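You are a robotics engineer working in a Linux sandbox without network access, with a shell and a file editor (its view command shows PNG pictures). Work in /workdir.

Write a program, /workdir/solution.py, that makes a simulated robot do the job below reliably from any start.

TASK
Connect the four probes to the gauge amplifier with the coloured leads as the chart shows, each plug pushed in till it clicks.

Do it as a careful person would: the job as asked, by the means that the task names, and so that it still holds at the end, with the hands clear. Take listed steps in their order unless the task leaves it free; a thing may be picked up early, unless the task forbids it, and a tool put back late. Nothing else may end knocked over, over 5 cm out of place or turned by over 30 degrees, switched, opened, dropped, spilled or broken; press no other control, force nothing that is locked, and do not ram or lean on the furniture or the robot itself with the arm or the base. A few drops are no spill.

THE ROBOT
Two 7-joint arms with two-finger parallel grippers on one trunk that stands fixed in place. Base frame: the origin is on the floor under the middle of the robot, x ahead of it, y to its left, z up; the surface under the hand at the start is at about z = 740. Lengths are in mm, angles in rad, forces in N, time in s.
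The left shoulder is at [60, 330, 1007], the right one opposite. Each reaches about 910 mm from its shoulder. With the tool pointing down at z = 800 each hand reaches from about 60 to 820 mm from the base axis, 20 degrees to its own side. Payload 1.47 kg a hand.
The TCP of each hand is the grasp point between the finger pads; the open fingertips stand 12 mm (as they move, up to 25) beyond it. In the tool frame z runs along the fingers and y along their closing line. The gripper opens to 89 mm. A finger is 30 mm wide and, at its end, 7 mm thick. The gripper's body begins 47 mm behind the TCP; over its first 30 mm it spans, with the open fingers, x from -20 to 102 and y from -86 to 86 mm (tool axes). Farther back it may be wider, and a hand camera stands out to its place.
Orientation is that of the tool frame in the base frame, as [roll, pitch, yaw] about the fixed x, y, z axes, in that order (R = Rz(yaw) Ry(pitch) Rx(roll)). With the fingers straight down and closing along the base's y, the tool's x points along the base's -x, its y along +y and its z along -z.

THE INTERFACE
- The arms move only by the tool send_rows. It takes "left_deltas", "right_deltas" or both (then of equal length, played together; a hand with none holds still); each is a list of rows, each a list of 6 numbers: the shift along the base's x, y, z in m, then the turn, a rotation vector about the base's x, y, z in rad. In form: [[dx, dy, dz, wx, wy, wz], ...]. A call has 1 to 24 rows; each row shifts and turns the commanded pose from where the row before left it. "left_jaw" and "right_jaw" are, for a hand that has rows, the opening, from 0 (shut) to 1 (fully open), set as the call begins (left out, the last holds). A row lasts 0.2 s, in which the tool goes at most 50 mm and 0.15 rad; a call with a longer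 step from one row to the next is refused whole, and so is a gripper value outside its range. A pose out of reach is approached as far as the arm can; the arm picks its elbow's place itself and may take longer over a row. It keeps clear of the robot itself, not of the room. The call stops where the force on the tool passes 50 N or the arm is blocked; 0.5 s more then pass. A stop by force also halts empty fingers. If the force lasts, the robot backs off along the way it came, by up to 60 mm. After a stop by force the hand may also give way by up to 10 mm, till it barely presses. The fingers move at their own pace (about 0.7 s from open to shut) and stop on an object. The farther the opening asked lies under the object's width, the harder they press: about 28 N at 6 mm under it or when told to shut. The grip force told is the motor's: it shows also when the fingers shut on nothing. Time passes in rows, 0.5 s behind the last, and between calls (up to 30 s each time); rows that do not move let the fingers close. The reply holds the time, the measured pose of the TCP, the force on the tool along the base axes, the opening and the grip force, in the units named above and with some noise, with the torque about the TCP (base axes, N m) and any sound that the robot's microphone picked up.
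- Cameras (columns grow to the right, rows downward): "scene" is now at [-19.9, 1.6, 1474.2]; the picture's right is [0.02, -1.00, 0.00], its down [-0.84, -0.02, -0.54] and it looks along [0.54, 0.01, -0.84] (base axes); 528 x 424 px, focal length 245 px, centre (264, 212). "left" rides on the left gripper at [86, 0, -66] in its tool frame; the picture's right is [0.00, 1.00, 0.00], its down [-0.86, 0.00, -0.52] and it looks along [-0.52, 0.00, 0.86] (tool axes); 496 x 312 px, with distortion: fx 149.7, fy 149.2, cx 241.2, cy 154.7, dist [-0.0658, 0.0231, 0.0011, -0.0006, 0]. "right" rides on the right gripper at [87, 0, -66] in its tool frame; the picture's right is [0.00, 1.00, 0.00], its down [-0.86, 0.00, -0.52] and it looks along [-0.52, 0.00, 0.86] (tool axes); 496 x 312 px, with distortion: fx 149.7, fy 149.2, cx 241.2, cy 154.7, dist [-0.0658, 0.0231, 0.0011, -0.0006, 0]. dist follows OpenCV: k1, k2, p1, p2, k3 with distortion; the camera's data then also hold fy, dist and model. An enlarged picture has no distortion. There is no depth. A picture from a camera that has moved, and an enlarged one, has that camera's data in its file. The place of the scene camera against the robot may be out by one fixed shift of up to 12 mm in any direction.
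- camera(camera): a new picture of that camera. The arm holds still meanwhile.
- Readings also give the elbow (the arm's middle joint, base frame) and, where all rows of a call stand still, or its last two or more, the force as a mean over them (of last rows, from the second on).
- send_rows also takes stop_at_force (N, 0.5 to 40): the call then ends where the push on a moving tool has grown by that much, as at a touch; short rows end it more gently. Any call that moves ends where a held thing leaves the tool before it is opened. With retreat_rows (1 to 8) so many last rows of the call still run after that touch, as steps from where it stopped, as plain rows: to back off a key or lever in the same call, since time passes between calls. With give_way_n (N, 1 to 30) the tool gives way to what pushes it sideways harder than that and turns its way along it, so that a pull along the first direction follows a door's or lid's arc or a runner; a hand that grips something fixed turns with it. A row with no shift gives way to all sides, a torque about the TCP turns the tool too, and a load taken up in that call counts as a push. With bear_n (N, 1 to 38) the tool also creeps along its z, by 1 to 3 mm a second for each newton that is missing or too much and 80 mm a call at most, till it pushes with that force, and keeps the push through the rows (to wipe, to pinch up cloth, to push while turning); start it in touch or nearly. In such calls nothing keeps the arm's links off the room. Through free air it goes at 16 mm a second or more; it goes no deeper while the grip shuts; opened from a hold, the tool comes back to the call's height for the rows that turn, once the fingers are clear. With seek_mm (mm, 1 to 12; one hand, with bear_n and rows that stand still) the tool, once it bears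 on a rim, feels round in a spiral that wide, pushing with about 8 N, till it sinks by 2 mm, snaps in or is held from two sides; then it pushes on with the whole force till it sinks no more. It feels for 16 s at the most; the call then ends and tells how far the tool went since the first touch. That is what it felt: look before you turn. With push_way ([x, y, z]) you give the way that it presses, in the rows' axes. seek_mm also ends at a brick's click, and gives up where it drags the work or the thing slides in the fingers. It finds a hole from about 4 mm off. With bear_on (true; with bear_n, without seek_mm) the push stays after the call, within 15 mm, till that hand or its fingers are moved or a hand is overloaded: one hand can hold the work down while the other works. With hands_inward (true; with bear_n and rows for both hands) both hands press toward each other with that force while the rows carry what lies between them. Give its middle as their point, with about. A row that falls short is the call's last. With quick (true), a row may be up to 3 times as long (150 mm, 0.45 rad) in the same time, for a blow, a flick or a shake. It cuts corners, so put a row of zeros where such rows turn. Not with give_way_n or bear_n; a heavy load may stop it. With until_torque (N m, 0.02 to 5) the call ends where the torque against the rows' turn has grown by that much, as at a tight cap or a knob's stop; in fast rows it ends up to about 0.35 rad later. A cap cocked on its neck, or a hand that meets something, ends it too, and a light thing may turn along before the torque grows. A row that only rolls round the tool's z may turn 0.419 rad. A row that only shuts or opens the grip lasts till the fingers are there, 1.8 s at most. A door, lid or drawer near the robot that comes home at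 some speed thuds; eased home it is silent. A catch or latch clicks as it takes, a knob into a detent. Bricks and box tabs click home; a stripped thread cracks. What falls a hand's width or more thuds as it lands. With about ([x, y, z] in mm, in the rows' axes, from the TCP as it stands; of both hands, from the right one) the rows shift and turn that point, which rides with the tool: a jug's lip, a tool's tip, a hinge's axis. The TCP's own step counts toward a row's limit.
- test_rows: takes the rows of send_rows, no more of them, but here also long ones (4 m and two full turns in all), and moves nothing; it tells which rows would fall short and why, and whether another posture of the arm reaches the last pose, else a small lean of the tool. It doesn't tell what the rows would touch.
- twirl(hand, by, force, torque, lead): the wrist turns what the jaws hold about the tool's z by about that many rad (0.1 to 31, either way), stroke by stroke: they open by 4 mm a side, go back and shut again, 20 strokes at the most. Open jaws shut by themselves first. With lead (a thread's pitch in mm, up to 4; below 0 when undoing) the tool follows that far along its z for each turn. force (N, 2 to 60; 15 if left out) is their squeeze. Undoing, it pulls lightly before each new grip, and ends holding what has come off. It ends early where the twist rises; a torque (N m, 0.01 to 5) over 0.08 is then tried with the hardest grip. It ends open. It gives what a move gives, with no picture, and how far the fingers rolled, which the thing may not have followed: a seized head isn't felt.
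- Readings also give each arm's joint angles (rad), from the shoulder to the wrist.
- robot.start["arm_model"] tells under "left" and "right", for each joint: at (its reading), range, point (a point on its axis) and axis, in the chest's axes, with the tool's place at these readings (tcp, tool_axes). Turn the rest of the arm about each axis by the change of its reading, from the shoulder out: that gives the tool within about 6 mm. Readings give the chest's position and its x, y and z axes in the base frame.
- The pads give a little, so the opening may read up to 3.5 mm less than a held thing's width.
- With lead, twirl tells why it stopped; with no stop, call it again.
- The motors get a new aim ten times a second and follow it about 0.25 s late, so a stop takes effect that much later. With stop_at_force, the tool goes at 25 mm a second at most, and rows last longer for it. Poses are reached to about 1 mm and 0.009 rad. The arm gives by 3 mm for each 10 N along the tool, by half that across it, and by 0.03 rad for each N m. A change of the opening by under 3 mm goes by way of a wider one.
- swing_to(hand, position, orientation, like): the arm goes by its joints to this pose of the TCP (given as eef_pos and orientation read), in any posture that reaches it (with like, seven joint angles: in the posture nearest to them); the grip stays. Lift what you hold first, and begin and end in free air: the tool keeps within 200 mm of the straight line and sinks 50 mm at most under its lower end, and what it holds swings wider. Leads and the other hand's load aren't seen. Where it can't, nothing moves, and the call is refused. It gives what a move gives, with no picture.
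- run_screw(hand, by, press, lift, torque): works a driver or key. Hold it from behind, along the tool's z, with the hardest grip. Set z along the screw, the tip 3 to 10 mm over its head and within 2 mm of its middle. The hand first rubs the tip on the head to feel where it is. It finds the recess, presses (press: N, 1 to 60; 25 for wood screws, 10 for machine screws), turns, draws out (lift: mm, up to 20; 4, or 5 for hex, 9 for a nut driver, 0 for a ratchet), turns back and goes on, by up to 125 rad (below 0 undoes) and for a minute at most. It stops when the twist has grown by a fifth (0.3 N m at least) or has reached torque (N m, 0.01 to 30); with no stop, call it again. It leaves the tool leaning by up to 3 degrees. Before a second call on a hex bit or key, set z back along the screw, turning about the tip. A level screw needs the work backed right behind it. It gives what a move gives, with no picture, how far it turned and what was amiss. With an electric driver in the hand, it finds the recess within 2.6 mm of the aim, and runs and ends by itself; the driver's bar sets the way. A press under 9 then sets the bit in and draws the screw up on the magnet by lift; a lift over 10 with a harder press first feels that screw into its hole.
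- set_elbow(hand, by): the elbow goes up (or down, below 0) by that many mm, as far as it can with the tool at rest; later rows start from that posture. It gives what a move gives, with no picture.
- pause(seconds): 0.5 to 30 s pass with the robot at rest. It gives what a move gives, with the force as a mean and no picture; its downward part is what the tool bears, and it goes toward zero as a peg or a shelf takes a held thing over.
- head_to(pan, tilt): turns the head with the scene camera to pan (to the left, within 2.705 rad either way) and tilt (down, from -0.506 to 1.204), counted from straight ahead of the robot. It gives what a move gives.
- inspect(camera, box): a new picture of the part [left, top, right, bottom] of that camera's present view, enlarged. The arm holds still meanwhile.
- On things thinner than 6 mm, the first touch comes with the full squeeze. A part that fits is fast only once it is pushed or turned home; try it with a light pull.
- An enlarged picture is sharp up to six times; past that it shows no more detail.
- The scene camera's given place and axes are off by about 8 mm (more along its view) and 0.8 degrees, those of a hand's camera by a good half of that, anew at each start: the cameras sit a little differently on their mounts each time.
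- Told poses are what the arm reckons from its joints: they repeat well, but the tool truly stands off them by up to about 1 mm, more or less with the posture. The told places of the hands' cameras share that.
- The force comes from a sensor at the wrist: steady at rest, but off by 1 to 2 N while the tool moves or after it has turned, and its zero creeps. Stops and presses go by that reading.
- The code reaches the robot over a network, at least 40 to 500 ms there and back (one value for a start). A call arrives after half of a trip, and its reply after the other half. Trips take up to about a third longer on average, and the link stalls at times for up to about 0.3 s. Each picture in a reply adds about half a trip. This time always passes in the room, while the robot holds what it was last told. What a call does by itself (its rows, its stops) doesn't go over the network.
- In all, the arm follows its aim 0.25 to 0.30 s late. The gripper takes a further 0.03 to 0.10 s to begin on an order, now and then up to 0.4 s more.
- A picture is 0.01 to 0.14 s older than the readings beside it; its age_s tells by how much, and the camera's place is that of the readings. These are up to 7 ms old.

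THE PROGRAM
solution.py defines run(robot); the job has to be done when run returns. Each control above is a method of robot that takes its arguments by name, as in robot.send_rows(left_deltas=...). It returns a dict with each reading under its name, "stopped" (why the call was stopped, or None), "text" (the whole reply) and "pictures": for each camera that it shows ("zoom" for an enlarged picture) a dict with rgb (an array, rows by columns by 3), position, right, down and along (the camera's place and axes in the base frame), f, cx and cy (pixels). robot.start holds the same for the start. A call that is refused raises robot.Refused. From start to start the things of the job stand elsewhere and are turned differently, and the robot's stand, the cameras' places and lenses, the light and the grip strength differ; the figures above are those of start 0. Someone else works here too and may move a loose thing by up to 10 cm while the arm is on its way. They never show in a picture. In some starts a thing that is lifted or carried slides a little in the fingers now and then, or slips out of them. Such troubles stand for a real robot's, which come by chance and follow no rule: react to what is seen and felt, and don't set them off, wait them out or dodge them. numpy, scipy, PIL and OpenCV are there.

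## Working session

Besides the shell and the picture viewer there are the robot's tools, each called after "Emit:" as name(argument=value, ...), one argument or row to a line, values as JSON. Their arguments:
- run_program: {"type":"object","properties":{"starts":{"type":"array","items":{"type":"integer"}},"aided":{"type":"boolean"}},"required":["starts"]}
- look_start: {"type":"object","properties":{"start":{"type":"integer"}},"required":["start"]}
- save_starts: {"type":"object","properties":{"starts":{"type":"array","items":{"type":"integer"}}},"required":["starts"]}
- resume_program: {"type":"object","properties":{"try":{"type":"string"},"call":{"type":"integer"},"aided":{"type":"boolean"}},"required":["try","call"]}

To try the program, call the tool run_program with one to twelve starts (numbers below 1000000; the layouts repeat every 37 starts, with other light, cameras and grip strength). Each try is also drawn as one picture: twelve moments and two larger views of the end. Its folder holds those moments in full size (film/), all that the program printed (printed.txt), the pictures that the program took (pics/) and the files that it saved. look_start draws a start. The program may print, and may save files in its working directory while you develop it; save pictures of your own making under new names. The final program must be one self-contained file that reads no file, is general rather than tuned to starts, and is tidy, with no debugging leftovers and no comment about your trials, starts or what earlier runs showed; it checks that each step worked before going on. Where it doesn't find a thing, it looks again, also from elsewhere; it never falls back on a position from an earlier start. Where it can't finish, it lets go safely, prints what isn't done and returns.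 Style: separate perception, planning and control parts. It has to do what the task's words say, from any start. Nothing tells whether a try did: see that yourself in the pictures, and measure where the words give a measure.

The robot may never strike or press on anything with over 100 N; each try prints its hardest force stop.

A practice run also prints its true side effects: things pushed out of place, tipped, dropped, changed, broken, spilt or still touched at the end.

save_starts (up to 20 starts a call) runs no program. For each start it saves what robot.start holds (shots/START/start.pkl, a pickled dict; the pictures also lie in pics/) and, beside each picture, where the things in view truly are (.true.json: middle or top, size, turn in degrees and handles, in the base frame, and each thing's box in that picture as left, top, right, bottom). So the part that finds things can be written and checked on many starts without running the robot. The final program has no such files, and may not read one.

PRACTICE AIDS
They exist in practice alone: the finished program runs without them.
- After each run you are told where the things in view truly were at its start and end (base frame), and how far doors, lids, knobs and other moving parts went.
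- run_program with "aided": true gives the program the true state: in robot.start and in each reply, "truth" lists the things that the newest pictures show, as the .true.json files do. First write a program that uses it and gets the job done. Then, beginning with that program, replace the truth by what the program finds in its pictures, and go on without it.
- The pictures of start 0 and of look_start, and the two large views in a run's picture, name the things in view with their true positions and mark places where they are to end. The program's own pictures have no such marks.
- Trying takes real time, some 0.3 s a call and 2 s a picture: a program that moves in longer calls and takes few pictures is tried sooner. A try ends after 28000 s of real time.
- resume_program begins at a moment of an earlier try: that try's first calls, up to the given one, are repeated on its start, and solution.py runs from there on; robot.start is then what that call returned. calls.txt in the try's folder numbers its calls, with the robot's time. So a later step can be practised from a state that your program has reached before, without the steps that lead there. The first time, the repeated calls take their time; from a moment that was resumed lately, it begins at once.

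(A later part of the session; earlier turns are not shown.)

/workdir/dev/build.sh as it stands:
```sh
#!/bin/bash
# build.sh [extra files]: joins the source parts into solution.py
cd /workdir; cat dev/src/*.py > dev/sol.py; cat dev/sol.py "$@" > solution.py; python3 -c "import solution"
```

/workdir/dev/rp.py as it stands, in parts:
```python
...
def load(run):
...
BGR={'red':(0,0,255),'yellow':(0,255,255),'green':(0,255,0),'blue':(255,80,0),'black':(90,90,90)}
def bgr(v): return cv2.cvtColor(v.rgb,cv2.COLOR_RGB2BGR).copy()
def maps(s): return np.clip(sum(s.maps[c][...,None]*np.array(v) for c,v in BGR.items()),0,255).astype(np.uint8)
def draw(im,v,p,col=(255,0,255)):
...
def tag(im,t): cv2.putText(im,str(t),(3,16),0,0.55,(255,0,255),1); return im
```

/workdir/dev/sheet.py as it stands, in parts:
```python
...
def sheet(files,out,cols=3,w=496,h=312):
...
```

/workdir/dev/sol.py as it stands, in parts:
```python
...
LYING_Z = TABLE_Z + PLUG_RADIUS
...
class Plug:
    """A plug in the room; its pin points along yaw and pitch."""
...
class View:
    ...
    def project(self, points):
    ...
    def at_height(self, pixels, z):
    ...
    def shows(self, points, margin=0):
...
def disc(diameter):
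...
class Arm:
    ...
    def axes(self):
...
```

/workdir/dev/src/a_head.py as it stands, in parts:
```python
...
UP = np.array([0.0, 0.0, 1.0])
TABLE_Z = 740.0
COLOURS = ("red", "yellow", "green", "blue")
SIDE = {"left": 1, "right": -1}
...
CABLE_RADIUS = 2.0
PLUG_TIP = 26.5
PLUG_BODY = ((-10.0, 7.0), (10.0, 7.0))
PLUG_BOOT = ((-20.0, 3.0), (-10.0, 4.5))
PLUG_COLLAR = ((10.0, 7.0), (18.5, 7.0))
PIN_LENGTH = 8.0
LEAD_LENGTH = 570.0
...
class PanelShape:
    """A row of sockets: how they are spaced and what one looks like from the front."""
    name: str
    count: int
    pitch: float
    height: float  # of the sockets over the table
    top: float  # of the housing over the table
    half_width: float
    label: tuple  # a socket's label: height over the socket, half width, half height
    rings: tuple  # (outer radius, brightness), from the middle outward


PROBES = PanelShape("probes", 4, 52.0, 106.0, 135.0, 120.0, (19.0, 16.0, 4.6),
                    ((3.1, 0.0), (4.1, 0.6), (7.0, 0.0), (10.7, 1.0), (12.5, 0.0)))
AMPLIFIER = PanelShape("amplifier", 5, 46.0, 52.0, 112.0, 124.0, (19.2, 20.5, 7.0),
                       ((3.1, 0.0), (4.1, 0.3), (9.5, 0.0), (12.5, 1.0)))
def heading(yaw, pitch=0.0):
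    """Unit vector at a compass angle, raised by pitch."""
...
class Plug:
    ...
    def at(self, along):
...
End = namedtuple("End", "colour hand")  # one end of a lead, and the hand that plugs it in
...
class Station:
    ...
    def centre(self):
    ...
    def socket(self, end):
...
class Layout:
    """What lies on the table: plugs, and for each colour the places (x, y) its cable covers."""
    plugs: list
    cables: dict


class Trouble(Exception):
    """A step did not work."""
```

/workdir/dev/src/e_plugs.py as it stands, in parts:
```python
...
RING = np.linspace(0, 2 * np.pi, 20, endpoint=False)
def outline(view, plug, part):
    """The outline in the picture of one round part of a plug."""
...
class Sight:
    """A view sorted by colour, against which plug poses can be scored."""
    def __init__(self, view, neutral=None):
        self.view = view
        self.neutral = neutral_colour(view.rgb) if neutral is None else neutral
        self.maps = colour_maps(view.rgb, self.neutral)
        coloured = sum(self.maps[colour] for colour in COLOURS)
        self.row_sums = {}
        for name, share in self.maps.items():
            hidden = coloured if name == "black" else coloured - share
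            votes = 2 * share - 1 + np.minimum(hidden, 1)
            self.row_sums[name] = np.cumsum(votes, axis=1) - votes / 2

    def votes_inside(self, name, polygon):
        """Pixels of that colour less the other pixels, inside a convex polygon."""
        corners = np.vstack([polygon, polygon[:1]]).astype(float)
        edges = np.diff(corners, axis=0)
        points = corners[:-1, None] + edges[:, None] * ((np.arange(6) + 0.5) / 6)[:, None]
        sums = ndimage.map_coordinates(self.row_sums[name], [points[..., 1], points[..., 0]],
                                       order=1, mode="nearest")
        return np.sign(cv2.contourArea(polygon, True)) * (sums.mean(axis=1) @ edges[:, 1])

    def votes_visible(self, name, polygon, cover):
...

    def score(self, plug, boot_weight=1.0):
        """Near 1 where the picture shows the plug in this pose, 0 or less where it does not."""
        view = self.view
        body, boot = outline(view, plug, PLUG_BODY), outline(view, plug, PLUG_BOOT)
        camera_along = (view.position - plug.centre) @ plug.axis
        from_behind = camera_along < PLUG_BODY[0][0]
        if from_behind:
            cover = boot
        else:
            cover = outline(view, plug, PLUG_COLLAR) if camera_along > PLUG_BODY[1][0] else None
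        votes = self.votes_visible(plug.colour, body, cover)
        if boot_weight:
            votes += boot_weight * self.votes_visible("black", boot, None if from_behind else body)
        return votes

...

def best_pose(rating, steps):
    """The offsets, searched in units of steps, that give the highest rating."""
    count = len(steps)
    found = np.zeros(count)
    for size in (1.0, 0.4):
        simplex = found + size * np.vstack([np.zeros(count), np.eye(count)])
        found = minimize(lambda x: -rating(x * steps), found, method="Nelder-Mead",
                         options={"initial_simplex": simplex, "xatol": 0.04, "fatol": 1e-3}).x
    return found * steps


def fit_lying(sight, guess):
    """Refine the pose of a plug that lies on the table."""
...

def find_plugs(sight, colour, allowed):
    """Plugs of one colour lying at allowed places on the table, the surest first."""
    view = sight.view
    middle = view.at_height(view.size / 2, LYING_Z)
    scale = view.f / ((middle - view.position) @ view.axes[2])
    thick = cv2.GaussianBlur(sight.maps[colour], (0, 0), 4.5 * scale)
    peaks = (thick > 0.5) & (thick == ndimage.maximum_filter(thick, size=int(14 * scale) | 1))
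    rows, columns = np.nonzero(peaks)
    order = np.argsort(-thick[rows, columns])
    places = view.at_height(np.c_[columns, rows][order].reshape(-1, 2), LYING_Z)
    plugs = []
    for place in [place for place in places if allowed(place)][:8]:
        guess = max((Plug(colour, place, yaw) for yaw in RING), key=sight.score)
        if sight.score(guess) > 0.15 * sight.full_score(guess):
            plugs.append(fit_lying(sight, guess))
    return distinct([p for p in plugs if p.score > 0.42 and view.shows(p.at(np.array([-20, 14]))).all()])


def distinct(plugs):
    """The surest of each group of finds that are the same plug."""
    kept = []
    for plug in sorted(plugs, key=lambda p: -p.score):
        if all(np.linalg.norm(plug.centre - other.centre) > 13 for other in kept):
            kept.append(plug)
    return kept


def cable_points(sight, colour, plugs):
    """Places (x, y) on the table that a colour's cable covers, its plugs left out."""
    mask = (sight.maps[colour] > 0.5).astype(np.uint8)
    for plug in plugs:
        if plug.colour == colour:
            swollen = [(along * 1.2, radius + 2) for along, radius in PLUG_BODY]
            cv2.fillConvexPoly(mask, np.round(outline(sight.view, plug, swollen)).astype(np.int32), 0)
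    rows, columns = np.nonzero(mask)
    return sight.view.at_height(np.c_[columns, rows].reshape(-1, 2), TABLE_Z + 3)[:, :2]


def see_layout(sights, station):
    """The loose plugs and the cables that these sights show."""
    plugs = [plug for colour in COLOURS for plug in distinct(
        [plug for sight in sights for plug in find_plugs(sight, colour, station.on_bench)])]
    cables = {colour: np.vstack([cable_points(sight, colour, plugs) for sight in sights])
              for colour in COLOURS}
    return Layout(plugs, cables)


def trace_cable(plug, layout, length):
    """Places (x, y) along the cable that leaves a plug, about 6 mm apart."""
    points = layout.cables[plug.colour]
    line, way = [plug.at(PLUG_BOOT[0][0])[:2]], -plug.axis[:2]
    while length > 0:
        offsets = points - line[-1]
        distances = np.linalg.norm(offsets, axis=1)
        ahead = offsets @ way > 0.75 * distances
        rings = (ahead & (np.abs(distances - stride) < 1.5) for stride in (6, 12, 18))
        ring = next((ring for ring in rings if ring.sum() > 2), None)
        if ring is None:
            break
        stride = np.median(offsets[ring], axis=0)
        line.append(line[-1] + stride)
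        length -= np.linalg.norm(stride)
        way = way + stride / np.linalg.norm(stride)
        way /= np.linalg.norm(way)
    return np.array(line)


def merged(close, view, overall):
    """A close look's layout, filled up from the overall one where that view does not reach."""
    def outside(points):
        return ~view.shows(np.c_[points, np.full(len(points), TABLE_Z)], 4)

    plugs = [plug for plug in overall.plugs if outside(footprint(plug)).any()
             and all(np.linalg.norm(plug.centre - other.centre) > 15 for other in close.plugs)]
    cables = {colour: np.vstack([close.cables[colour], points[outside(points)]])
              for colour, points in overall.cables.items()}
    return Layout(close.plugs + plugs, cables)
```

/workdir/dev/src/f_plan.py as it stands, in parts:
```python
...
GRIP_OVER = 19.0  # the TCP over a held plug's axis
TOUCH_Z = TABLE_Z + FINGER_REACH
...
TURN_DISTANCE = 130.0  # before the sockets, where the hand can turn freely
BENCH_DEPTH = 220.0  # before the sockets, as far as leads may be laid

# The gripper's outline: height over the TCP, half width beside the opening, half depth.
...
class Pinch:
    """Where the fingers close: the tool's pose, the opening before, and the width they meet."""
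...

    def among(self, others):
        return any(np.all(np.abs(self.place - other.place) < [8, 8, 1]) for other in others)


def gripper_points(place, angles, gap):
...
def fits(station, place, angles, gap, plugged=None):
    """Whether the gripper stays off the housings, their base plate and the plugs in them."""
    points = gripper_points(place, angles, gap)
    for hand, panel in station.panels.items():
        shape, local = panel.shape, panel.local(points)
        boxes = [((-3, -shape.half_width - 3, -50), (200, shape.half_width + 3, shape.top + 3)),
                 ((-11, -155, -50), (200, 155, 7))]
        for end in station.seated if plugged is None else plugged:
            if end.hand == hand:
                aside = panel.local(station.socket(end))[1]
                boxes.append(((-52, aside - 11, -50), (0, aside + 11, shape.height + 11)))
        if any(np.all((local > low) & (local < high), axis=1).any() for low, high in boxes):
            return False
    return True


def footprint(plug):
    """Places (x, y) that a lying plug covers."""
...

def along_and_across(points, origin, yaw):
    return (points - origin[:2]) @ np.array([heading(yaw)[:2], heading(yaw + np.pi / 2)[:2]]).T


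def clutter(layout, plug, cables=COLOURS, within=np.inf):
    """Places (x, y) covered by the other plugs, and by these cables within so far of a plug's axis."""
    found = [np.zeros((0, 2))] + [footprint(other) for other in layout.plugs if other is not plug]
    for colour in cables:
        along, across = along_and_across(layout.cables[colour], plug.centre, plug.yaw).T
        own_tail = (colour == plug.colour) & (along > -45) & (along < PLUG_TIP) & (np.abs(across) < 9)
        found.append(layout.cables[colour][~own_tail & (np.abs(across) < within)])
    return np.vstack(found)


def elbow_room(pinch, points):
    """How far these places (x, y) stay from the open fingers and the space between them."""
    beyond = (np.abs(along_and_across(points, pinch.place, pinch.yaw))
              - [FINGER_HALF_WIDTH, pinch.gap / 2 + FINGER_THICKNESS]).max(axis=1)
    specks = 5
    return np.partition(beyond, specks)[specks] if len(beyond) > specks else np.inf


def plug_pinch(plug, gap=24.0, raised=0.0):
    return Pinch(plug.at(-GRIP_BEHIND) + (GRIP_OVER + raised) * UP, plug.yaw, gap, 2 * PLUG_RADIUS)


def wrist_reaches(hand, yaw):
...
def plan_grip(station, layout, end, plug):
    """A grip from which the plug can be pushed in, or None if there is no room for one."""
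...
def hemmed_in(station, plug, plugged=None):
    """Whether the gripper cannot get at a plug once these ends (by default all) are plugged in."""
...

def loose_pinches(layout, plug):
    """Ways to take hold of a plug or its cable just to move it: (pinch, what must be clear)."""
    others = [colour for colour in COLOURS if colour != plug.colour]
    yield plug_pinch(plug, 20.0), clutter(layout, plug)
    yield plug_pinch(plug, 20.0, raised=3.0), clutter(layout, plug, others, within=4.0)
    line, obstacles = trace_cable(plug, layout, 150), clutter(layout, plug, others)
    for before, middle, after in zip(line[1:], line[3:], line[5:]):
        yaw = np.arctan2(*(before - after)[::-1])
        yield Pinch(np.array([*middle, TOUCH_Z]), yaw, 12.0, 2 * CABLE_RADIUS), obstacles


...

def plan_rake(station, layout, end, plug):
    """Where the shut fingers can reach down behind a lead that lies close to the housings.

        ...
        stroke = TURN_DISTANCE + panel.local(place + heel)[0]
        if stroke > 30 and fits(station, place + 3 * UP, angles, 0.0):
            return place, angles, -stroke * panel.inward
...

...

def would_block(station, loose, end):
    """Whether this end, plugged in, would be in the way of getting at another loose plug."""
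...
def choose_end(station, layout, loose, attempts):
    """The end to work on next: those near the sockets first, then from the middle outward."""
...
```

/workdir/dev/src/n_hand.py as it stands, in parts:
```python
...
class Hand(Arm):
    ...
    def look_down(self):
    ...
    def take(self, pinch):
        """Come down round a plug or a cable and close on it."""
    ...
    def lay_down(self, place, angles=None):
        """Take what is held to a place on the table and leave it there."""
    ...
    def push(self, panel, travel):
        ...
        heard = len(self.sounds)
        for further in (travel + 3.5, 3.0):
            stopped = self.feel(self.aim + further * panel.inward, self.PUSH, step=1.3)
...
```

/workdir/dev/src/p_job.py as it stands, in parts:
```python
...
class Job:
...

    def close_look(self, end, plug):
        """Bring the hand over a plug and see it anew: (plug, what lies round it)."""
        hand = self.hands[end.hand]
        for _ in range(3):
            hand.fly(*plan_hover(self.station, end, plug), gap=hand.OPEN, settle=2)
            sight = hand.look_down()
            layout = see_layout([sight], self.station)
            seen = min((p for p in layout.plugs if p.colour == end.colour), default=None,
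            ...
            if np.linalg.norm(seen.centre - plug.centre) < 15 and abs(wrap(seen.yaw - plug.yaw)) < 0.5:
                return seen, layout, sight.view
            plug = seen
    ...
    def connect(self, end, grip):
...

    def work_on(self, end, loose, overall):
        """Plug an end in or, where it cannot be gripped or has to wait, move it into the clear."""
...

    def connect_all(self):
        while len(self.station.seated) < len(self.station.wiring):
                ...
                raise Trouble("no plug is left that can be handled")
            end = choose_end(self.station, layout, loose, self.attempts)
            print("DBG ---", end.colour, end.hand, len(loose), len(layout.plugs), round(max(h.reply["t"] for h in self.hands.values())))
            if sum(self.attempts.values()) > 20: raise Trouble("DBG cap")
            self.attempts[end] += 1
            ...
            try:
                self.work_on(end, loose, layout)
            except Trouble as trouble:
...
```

View /workdir/pics/z.png

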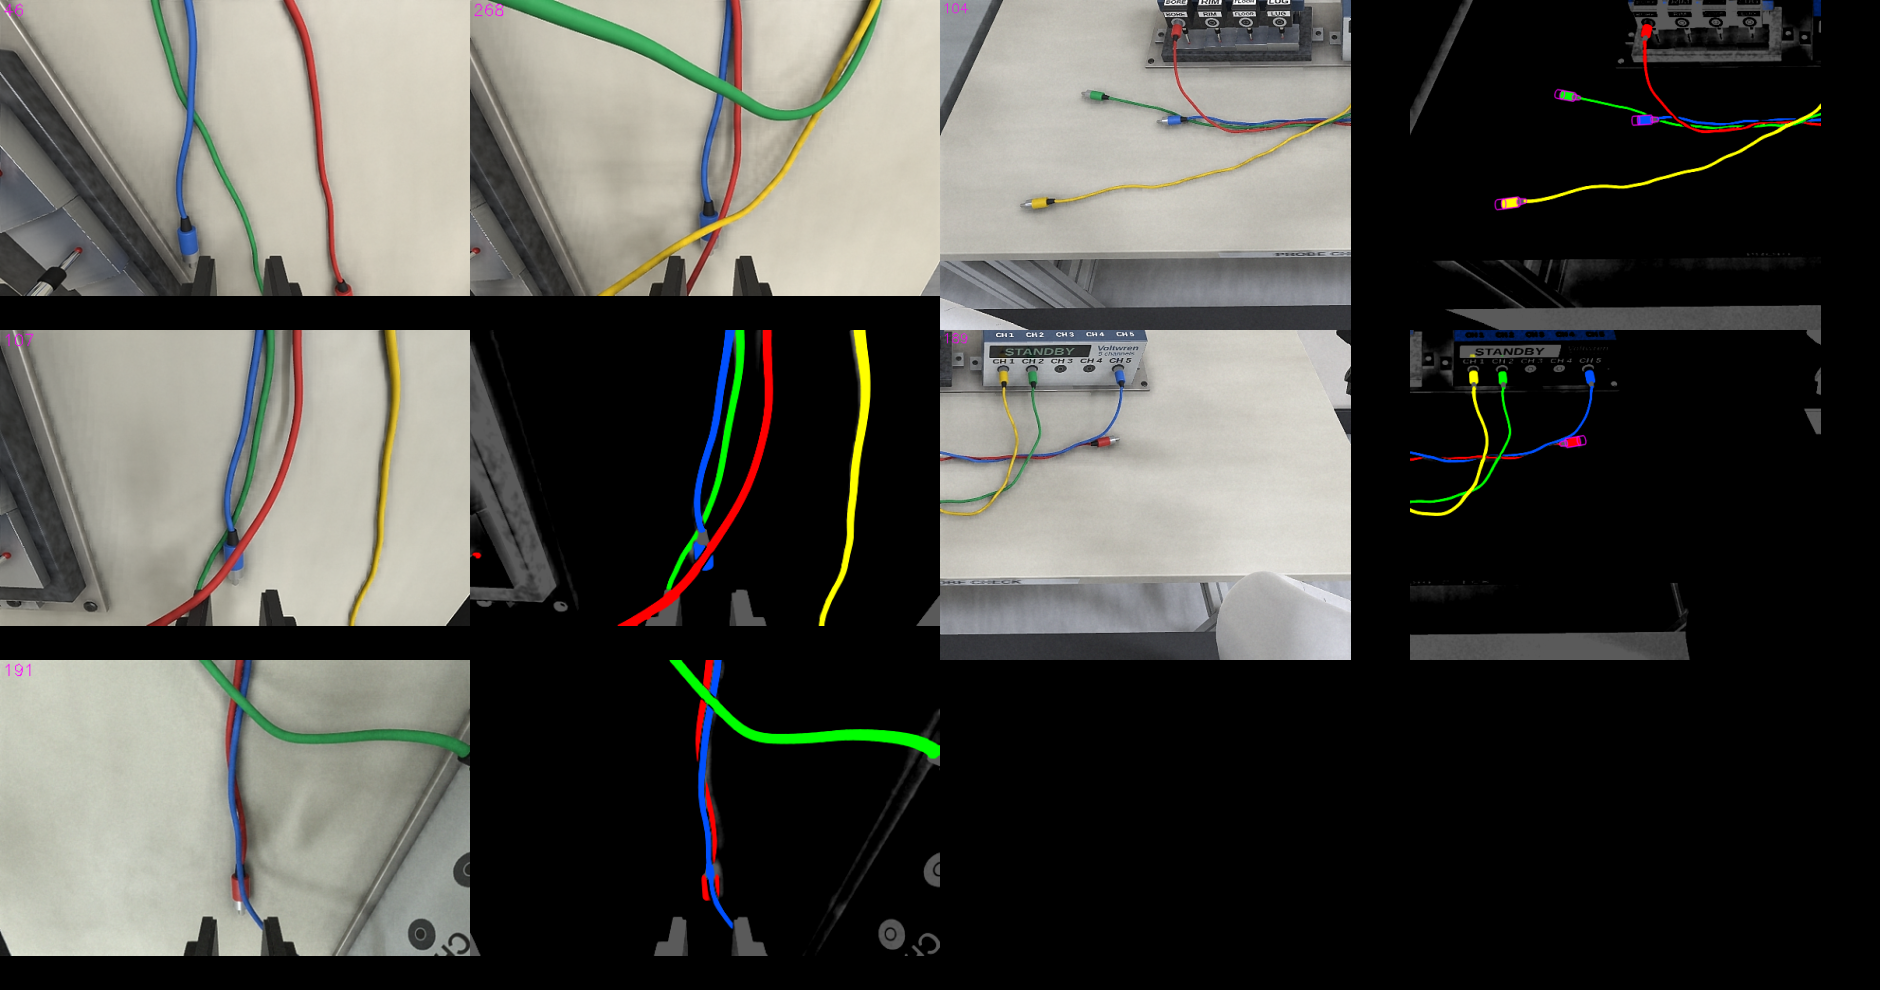

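```bash
cd /workdir && python3 - <<'E'
p='dev/src/a_head.py'; s=open(p).read()
s=s.replace('''PLUG_BODY = ((-10.0, 7.0), (10.0, 7.0))
PLUG_BOOT = ((-20.0, 3.0), (-10.0, 4.5))
PLUG_COLLAR = ((10.0, 7.0), (18.5, 7.0))
''','''PLUG_TAIL = ((-32.0, 2.0), (-21.0, 2.0))
PLUG_BOOT = ((-20.0, 3.0), (-10.0, 4.5))
PLUG_BODY = ((-10.0, 6.9), (10.0, 6.9))
PLUG_COLLAR = ((10.0, 6.9), (18.5, 6.9))
''')
s=s.replace('''    half_width: float
''','''    plinth: float  # height of what juts out under the sockets
    half_width: float
''').replace("106.0, 135.0, 120.0,","106.0, 135.0, 29.0, 120.0,").replace("52.0, 112.0, 124.0,","52.0, 112.0, 6.0, 124.0,")
s=s.replace('''    """What lies on the table: plugs, and for each colour the places (x, y) its cable covers."""
    plugs: list
    cables: dict
''','''    """The loose plugs, for each colour the places its cable covers, and the sights that show them."""
    plugs: list
    cables: dict
    sights: list
''')
open(p,'w').write(s)

p='dev/src/e_plugs.py'; s=open(p).read()
a=s.index('        coloured = sum(self.maps'); b=s.index('    def votes_inside')
s=s[:a]+'''        self.coloured = np.minimum(sum(self.maps[colour] for colour in COLOURS), 1)
        self.row_sums = {}
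        for name, share in self.maps.items():
            hidden = self.coloured if name == "black" else self.coloured - share
            for key, votes in ((name, 2 * share - 1 + hidden), ("over " + name, hidden)):
                self.row_sums[key] = np.cumsum(votes, axis=1) - votes / 2

'''+s[b:]
a=s.index('    def score('); b=s.index('def best_pose(')
s=s[:a]+'''    def score(self, plug):
        """The pixels that speak for a plug in this pose, less those against; other leads abstain."""
        view = self.view
        body, boot = outline(view, plug, PLUG_BODY), outline(view, plug, PLUG_BOOT)
        camera_along = (view.position - plug.centre) @ plug.axis
        if camera_along < PLUG_BODY[0][0]:
            return self.votes_visible(plug.colour, body, boot) + self.votes_inside("black", boot)
        collar = outline(view, plug, PLUG_COLLAR) if camera_along > PLUG_BODY[1][0] else None
        return self.votes_visible(plug.colour, body, collar) + self.votes_visible("black", boot, body)

    def score_with_tail(self, plug):
        return self.score(plug) + self.votes_inside(plug.colour, outline(self.view, plug, PLUG_TAIL))

    def full_score(self, plug):
        """The score of a plug at that place in a perfect picture."""
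        body = outline(self.view, plug, PLUG_BODY)
        return 1.15 * (cv2.contourArea(body) - 0.75 * self.votes_inside("over " + plug.colour, body))


'''+s[b:]
a=s.index('    thick = cv2.GaussianBlur'); b=s.index('    rows, columns = np.nonzero(peaks)')
s=s[:a]+'''    own, coloured = (cv2.GaussianBlur(share, (0, 0), 4.5 * scale)
                     for share in (sight.maps[colour], sight.coloured))
    thick = own / (1 - 0.75 * (coloured - own))
    peaks = (thick > 0.48) & (thick == ndimage.maximum_filter(thick, size=int(14 * scale) | 1))
'''+s[b:]
s=s.replace("for yaw in RING), key=sight.score)","for yaw in RING), key=sight.score_with_tail)").replace("if allowed(place)][:8]","if allowed(place)][:14]")
s=s.replace('''"""Places (x, y) on the table that a colour's cable covers, its plugs left out."""''','''"""Places on the table that a colour's cable covers in a sight, its plugs left out."""''')
s=s.replace("reshape(-1, 2), TABLE_Z + 3)[:, :2]","reshape(-1, 2), TABLE_Z + 3)")
s=s.replace("return Layout(plugs, cables)","return Layout(plugs, cables, sights)")
s=s.replace("    points = layout.cables[plug.colour]\n","    points = layout.cables[plug.colour][:, :2]\n")
a=s.index('def merged(')
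s=s[:a]+'''def raised(points, eye, colour, sights):
    """Cable points seen from an eye, moved up their rays to where other sights show that cable."""
    rays = (eye - points) / (eye - points)[:, 2:]
    ladder = points[:, None] + np.arange(0.0, 110.0, 3.0)[:, None] * rays[:, None]
    agreed = np.zeros(ladder.shape[:2], bool)
    for sight in sights:
        near_cable = cv2.dilate((sight.maps[colour] > 0.4).astype(np.uint8), disc(5))
        pixels = np.moveaxis(sight.view.project(ladder), -1, 0)[::-1]
        agreed |= ndimage.map_coordinates(near_cable, pixels, order=0) > 0
    return ladder[np.arange(len(points)), agreed.argmax(axis=1)]


def merged(close, overall):
    """A close look's layout, given heights and filled up round its edge from the overall one."""
    view = close.sights[0].view
    plugs = [plug for plug in overall.plugs if not view.shows(plug.at(np.array([-25, 25]))).all()
             and all(np.linalg.norm(plug.centre - other.centre) > 15 for other in close.plugs)]
    cables = {colour: np.vstack([raised(close.cables[colour], view.position, colour, overall.sights),
                                 points[~view.shows(points, 4)]])
              for colour, points in overall.cables.items()}
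    return Layout(close.plugs + plugs, cables, close.sights)


'''
open(p,'w').write(s)

p='dev/src/f_plan.py'; s=open(p).read()
s=s.replace('''                 ((-11, -155, -50), (200, 155, 7))]''','''                 ((-9, -shape.half_width - 3, -50), (200, shape.half_width + 3, shape.plinth + 1)),
                 ((-12, -155, -50), (200, 155, 7))]''')
a=s.index('def along_and_across('); b=s.index('def elbow_room(')
s=s[:a]+'''def along_and_across(points, origin, yaw):
    return (points[:, :2] - origin[:2]) @ np.array([heading(yaw)[:2], heading(yaw + np.pi / 2)[:2]]).T


def clutter(layout, plug, cables=COLOURS, flat_too=True):
    """Places (x, y) covered by the other plugs and by these cables, if wanted not the flat ones."""
    found = [np.zeros((0, 2))] + [footprint(other) for other in layout.plugs if other is not plug]
    for colour in cables:
        points = layout.cables[colour]
        along, across = along_and_across(points, plug.centre, plug.yaw).T
        own_tail = (colour == plug.colour) & (along > -45) & (along < PLUG_TIP) & (np.abs(across) < 9)
        flat = (points[:, 2] < TABLE_Z + 5) & (np.abs(across) > 4)
        found.append(points[~own_tail & (flat_too | ~flat), :2])
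    return np.vstack(found)


'''+s[b:]
a=s.index('def loose_pinches('); b=s.index('def plan_rake(')
s=s[:a]+'''def endangers(station, layout, end, plug, other):
    """Whether a plug, once in its socket, or its hanging cable would bar the way to another plug."""
    panel, side = station.panels[end.hand], SIDE[end.hand]

    def before_and_outside(points):
        local = panel.local(points) - panel.local(station.socket(end))
        return -local[..., 0], side * local[..., 1]

    before, outside = before_and_outside(np.vstack([plug.centre, layout.cables[end.colour]]))
    depth = np.median(before[np.argsort(np.abs(outside + 50))[:300]])
    slack = max(0.0, outside[0] - 0.6 * depth)
    before, outside = before_and_outside(other.centre)
    if -150 < outside < 45 + 0.4 * slack and before < max(depth, 120) + 40 + 0.3 * slack:
        return True
    return abs(outside) < 150 and hemmed_in(station, other, [end])


def loose_pinches(layout, plug):
    """Ways to take hold of a plug or its cable just to move it: (pinch, what must be clear)."""
    others = [colour for colour in COLOURS if colour != plug.colour]
    for along in (0.0, 20.0):
        part = replace(plug, centre=plug.at(along))
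        yield plug_pinch(part, 20.0), clutter(layout, plug)
        yield plug_pinch(part, 20.0, higher=3.0), clutter(layout, plug, others, flat_too=False)
    line, obstacles = trace_cable(plug, layout, 150), clutter(layout, plug, others)
    for before, middle, after in zip(line[1:], line[3:], line[5:]):
        yaw = np.arctan2(*(before - after)[::-1])
        yield Pinch(np.array([*middle, TOUCH_Z]), yaw, 12.0, 2 * CABLE_RADIUS), obstacles


def plan_shift(station, layout, end, plug, risk, tried):
    """A pinch on a plug or its cable, unlike those tried, and where to take it; or None."""
    choices = []
    for pinch, obstacles in loose_pinches(layout, plug):
        if not wrist_reaches(end.hand, pinch.yaw):
            pinch.yaw += np.pi
        if not among(pinch.place, tried) and fits(station, pinch.place, pinch.angles, pinch.gap):
            room = np.clip(elbow_room(pinch, obstacles), -3.0, 3.0)
            choices.append((room - 0.02 * np.linalg.norm(pinch.place - plug.centre), pinch))
    for _, pinch in sorted(choices, key=lambda choice: -choice[0]):
        shift = way_to_clear(station, layout, end, plug, pinch, risk)
        if shift is not None:
            return pinch, pinch.place + shift
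    return None


def way_to_clear(station, layout, end, plug, pinch, risk):
    """The shift that brings a pinched plug to a safe place with room to grip it, or None."""
    panel, obstacles = station.panels[end.hand], clutter(layout, plug)[::2]
    anchors = [station.socket(other) for other in station.seated if other.colour == end.colour]

    def merit(shift):
        there = replace(plug, centre=plug.centre + shift)
        room = min(elbow_room(plug_pinch(there), obstacles), 20.0)
        behind, aside, _ = panel.local(there.centre)
        overreach = [-behind - BENCH_DEPTH, behind + 60, abs(aside) - BENCH_WIDTH]
        overreach += [np.linalg.norm(there.centre - anchor) - 0.85 * LEAD_LENGTH for anchor in anchors]
        buckling = max(0.0, -shift @ plug.axis - 50)
        return (room - 0.05 * np.linalg.norm(shift) - 0.3 * buckling - np.maximum(overreach, 0).sum()
                - 30 * hemmed_in(station, there) - 25 * risk(there))

    shifts = [length * heading(yaw) for length in (35, 55, 80, 105) for yaw in RING]
    shifts += [length * heading(plug.yaw + turn) for length in (135, 170, 210)
               for turn in np.linspace(-0.6, 0.6, 9)]
    return next((shift for shift in sorted(shifts, key=merit, reverse=True)
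                 if all(fits(station, pinch.place + part * shift, pinch.angles, pinch.gap)
                        for part in np.linspace(0.1, 1, 10))), None)


'''+s[b:]
s=s.replace("def plug_pinch(plug, gap=24.0, raised=0.0):","def plug_pinch(plug, gap=24.0, higher=0.0):").replace("(GRIP_OVER + raised)","(GRIP_OVER + higher)")
s=s.replace('''
    def among(self, others):
        return any(np.all(np.abs(self.place - other.place) < [8, 8, 1]) for other in others)
''','''

def among(place, places):
    return any(np.all(np.abs(place - other) < [10, 10, 1]) for other in places)
''')
s=s.replace('''as far as leads may be laid
''','''as far as plugs may be laid
BENCH_WIDTH = 300.0  # the same to the side of a row's middle
''')
s=s.replace("def plan_rake(station, layout, end, plug):","def plan_rake(station, layout, end, plug, tried):").replace("if stroke > 30 and fits(station, place + 3 * UP, angles, 0.0):","if stroke > 30 and not among(place, tried) and fits(station, place + 3 * UP, angles, 0.0):")
a=s.index('def would_block(')
s=s[:a]+'''def choose_step(station, layout, loose, attempts):
    """The end to work on next, and the end for whose sake it is only to be moved aside, if any."""
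    def victims(end):
        return [other for other in loose if other != end and attempts[other] < 3
                and endangers(station, layout, end, loose[end], loose[other])]

    def cost(end):
        plug = loose[end]
        far_ends = [p for e, p in loose.items() if e.colour == end.colour and e != end]
        dragging = sum(max(0.0, np.linalg.norm(p.centre - station.socket(end)) - 0.85 * LEAD_LENGTH)
                       for p in far_ends)
        return (dragging - 2 * station.panels[end.hand].local(plug.centre)[0]
                + 1000 * len(victims(end)) + 600 * max(0, attempts[end] - 2))

    stuck = [end for end in loose if attempts[end] < 5 and hemmed_in(station, loose[end], [])]
    if stuck:
        return min(stuck, key=attempts.__getitem__), None
    end = min(loose, key=cost)
    in_the_way = victims(end)
    return (in_the_way[0], end) if in_the_way else (end, None)


'''
open(p,'w').write(s)

p='dev/src/n_hand.py'; s=open(p).read()
s=s.replace("(travel + 3.5, 3.0)","(travel + 6.0, 3.0)")
open(p,'w').write(s)

p='dev/src/p_job.py'; s=open(p).read()
s=s.replace("return seen, layout, sight.view","return seen, layout").replace('''            sight = hand.look_down()
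            layout = see_layout([sight], self.station)''','''            layout = see_layout([hand.look_down()], self.station)''')
a=s.index('    def work_on('); b=s.index('    def connect_all(')
s=s[:a]+'''    def move_aside(self, end, plug, layout, risk):
        """Bring a plug into the clear: by itself, by its cable, or by raking it from the housings."""
        station, hand = self.station, self.hands[end.hand]
        shift = plan_shift(station, layout, end, plug, risk, self.tried)
        rake = hemmed_in(station, plug, station.seated) and plan_rake(station, layout, end, plug, self.tried)
        if shift and not (rake and np.linalg.norm(shift[0].place - plug.centre) > 75):
            pinch, place = shift
            print("DBG shift", (pinch.place - plug.centre).round(), pinch.width, (place - pinch.place).round())
            self.tried.append(pinch.place)
            hand.take(pinch)
            hand.lay_down(place)
        elif rake:
            print("DBG rake", rake[0].round(), rake[2].round())
            self.tried.append(rake[0])
            hand.rake(*rake)
        else:
            raise Trouble("there is no room for the fingers")

    def work_on(self, end, yielding_to, loose, overall):
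        """Plug an end in or, where it has to make way or cannot be gripped, move it aside."""
        def risk(there):
            return sum((1.0 if other == yielding_to else 0.15)
                       * endangers(self.station, overall, other, loose[other], there)
                       for other in loose if other != end)

        plug, close = self.close_look(end, loose[end])
        layout = merged(close, overall)
        grip = None if yielding_to else plan_grip(self.station, layout, end, plug)
        if grip:
            self.connect(end, grip)
        else:
            self.move_aside(end, plug, layout, risk)

'''+s[b:]
s=s.replace("end = choose_end(self.station, layout, loose, self.attempts)","end, yielding_to = choose_step(self.station, layout, loose, self.attempts)").replace("self.work_on(end, loose, layout)","self.work_on(end, yielding_to, loose, layout)")
s=s.replace('''end.colour, end.hand, len(loose),''','''end.colour, end.hand, yielding_to and "for " + yielding_to.colour, len(loose),''').replace("> 20: raise","> 24: raise")
open(p,'w').write(s)
E
dev/build.sh dev/dbg.py; cat > dev/t6.py <<'E'
from rp import *
import time
ims=[]
def top(L,c,k=2.0):
    im=np.zeros((330,470,3),np.uint8)
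    def px(p): return np.round(np.c_[235-(p[:,1]-c[1])*k,165-(p[:,0]-c[0])*k]).astype(int)
    for col,P in L.cables.items():
        for q,z in zip(px(P),P[:,2]):
            w=min((z-743)/60,1); cv2.circle(im,q,1,tuple(float(v*(1-w)+255*w) for v in BGR[col]),-1)
    for p in L.plugs:
        for q in px(footprint(p)): cv2.circle(im,q,1,BGR[p.colour],-1)
    return im
if __name__=='__main__':
  for r,i in (('014_start1',268),('014_start3',107),('014_start3',191)):
    log,job,view=load(r); t=time.time()
    O=see_layout([Sight(view(j)) for j in (i-3,i-2)],job.station)
    s=Sight(view(i)); L=merged(see_layout([s],job.station),O); im=bgr(s.view)
    print(i,[(p.colour,p.centre[:2].round(),round(np.degrees(p.yaw)),round(float(p.score),2)) for p in L.plugs+O.plugs],time.time()-t)
    for p in L.plugs: draw(im,s.view,p)
    ims+=[tag(im,i),top(L,L.plugs[0].centre)]
    p=L.plugs[0]; e=End(p.colour,log[i][1]['camera']); t=time.time()
    sh=plan_shift(job.station,L,e,p,lambda q:0,[]); print(plan_grip(job.station,L,e,p),sh[0].place-p.centre,sh[1]-sh[0].place,time.time()-t)
  sheet(ims,'pics/z.png',2,470,330)
E
python3 dev/t6.py
```

```text
268 [('yellow', array([479., 178.]), 87, 0.46), ('blue', array([481., 177.]), 86, 0.7)] 0.7900550365447998
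None [-0.23 -3.99 19.  ] [ 0. 55.  0.] 0.16433191299438477
107 [('red', array([441., 229.]), 90, 0.54), ('red', array([ 439., -234.]), 266, 0.81), ('yellow', array([305., 398.]), 98, 0.81), ('green', array([487., 359.]), 77, 0.71), ('red', array([ 439., -234.]), 266, 0.81), ('yellow', array([305., 398.]), 98, 0.81), ('green', array([487., 359.]), 77, 0.71), ('blue', array([440., 228.]), 93, 0.83)] 0.4206221103668213
None [-0.01 -4.   19.  ] [-52.31  17.     0.  ] 0.19341206550598145
191 [('red', array([ 443., -219.]), 281, 0.8)] 0.2334151268005371Traceback (most recent call last):
  File "/workdir/dev/t6.py", line 20, in <module>
    ims+=[tag(im,i),top(L,L.plugs[0].centre)]
                          ~~~~~~~^^^
IndexError: list index out of range
```

```bash
cd /workdir && python3 - <<'E'
p='dev/src/e_plugs.py'; s=open(p).read()
a=s.index('        self.coloured = np.minimum'); b=s.index('    def votes_inside')
s=s[:a]+'''        self.hidden, self.row_sums = {}, {}
        for name, share in self.maps.items():
            others = sum(self.maps[colour] for colour in COLOURS if colour != name)
            if name in COLOURS:
                others = cv2.dilate(others, disc(4))
            self.hidden[name] = hidden = np.minimum(others, 1 - share)
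            for key, votes in ((name, 2 * share - 1 + hidden), ("over " + name, hidden)):
                self.row_sums[key] = np.cumsum(votes, axis=1) - votes / 2

'''+s[b:]
a=s.index('def find_plugs('); b=s.index('def distinct(')
s=s[:a]+'''def find_plugs(sight, colour, allowed):
    """Likely poses of plugs of one colour that lie at allowed places on the table."""
    view = sight.view
    middle = view.at_height(view.size / 2, LYING_Z)
    scale = view.f / ((middle - view.position) @ view.axes[2])
    own, hidden = (cv2.GaussianBlur(share[colour], (0, 0), 4.5 * scale)
                   for share in (sight.maps, sight.hidden))
    thick = own / (1 - 0.75 * hidden)
    peaks = (thick > 0.48) & (thick == ndimage.maximum_filter(thick, size=int(14 * scale) | 1))
    rows, columns = np.nonzero(peaks)
    order = np.argsort(-thick[rows, columns])
    places = view.at_height(np.c_[columns, rows][order].reshape(-1, 2), LYING_Z)
    guesses = [max((Plug(colour, place, yaw) for yaw in RING), key=sight.score_with_tail)
               for place in [place for place in places if allowed(place)][:14]]
    return [guess for guess in guesses if sight.score(guess) > 0.15 * sight.full_score(guess)]


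'''+s[b:]
a=s.index('def see_layout('); b=s.index('    cables = {colour: np.vstack([cable_points')
s=s[:a]+'''def see_layout(sights, station, expected=()):
    """The loose plugs and the cables that these sights show. Expected plugs may be half hidden."""
    plugs = []
    for sight in sights:
        guesses = [guess for colour in COLOURS for guess in find_plugs(sight, colour, station.on_bench)]
        plugs += [fit_lying(sight, guess) for guess in [*guesses, *expected]
                  if sight.view.shows(guess.at(np.array([-20, 14]))).all()]
    plugs = distinct([plug for plug in plugs if plug.score > 0.42])
'''+s[b:]
open(p,'w').write(s)
p='dev/src/p_job.py'; s=open(p).read()
s=s.replace("see_layout([hand.look_down()], self.station)","see_layout([hand.look_down()], self.station, [plug])")
open(p,'w').write(s)
E
dev/build.sh dev/dbg.py; sed -i 's/merged(see_layout(\[s\],job.station),O)/merged(see_layout([s],job.station,O.plugs),O)/' dev/t6.py; python3 dev/t6.py
```

```text
268 [('yellow', array([479., 178.]), 88, 0.92), ('yellow', array([459., -69.]), 125, 0.52), ('blue', array([481., 176.]), 86, 0.81), ('yellow', array([459., -69.]), 125, 0.52)] 0.903864860534668
None [-0.13 -4.   19.  ] [ 0. 55.  0.] 0.20441985130310059
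107 [('red', array([440., 231.]), 97, 0.81), ('red', array([ 439., -234.]), 265, 0.81), ('yellow', array([305., 398.]), 98, 0.81), ('green', array([487., 359.]), 77, 0.71), ('yellow', array([442., -31.]), 303, 0.5), ('red', array([430.,  10.]), 108, 0.47), ('blue', array([440., 228.]), 93, 0.85), ('red', array([ 439., -234.]), 265, 0.81), ('yellow', array([305., 398.]), 98, 0.81), ('green', array([487., 359.]), 77, 0.71), ('yellow', array([442., -31.]), 303, 0.5), ('red', array([430.,  10.]), 108, 0.47)] 0.9226930141448975
None [ 0.45 -3.97 19.  ] [-52.31  17.     0.  ] 0.1507701873779297
191 [('red', array([ 443., -219.]), 274, 0.51), ('red', array([ 443., -219.]), 281, 0.92)] 0.3491051197052002
None [-0.28  3.99 19.  ] [-55.   0.   0.] 0.15658140182495117
```

```bash
cd /workdir && python3 - <<'E'
p='dev/src/e_plugs.py'; s=open(p).read()
s=s.replace("- 0.75 * self.votes_inside","- 0.4 * self.votes_inside").replace("own / (1 - 0.75 * hidden)","own / (1 - 0.5 * hidden)")
a=s.index('def distinct('); b=s.index('def cable_points(')
s=s[:a]+'''def distinct(plugs):
    """The first of each group of finds at the same place."""
    kept = []
    for plug in plugs:
        if all(np.linalg.norm(plug.centre - other.centre) > 12 for other in kept):
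            kept.append(plug)
    return kept


'''+s[b:]
a=s.index('    plugs = []\n    for sight in sights:'); b=s.index('    cables = {colour: np.vstack([cable_points')
s=s[:a]+'''    def confirmed(guesses_in, least):
        fitted = [fit_lying(sight, guess) for sight in sights for guess in guesses_in(sight)
                  if sight.view.shows(guess.at(np.array([-20, 14]))).all()]
        return sorted((plug for plug in fitted if plug.score > least), key=lambda plug: -plug.score)

    def fresh(sight):
        return [guess for colour in COLOURS for guess in find_plugs(sight, colour, station.on_bench)]

    plugs = distinct(confirmed(lambda _: expected, 0.28) + confirmed(fresh, 0.6 if expected else 0.44))
'''+s[b:]
open(p,'w').write(s)
p='dev/src/p_job.py'; s=open(p).read()
s=s.replace("def close_look(self, end, plug):","def close_look(self, end, loose):").replace('''        hand = self.hands[end.hand]
        for _ in range(3):''','''        hand, plug = self.hands[end.hand], loose[end]
        for _ in range(3):''').replace("self.station, [plug])","self.station, {**loose, end: plug}.values())").replace("self.close_look(end, loose[end])","self.close_look(end, loose)")
open(p,'w').write(s)
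E
dev/build.sh dev/dbg.py; python3 dev/t6.py
```

```text
268 [('blue', array([479., 177.]), 91, 0.53), ('blue', array([481., 176.]), 87, 0.74)] 0.6929459571838379
None [ -0.42 -49.27  17.5 ] [ 0. 55.  0.] 0.2279202938079834
107 [('blue', array([440., 229.]), 98, 0.59), ('red', array([ 439., -234.]), 265, 0.81), ('yellow', array([305., 398.]), 98, 0.81), ('green', array([487., 359.]), 77, 0.71), ('blue', array([440., 228.]), 93, 0.84), ('red', array([ 439., -234.]), 265, 0.81), ('yellow', array([305., 398.]), 98, 0.81), ('green', array([487., 359.]), 77, 0.71)] 0.6620910167694092
None [-2.15 15.86 22.  ] [-32.33  44.5    0.  ] 0.22136235237121582
191 [('red', array([ 443., -219.]), 274, 0.39), ('red', array([ 443., -219.]), 280, 0.86)] 0.37556982040405273
None [-0.28  3.99 19.  ] [-55.   0.   0.] 0.21629118919372559
```

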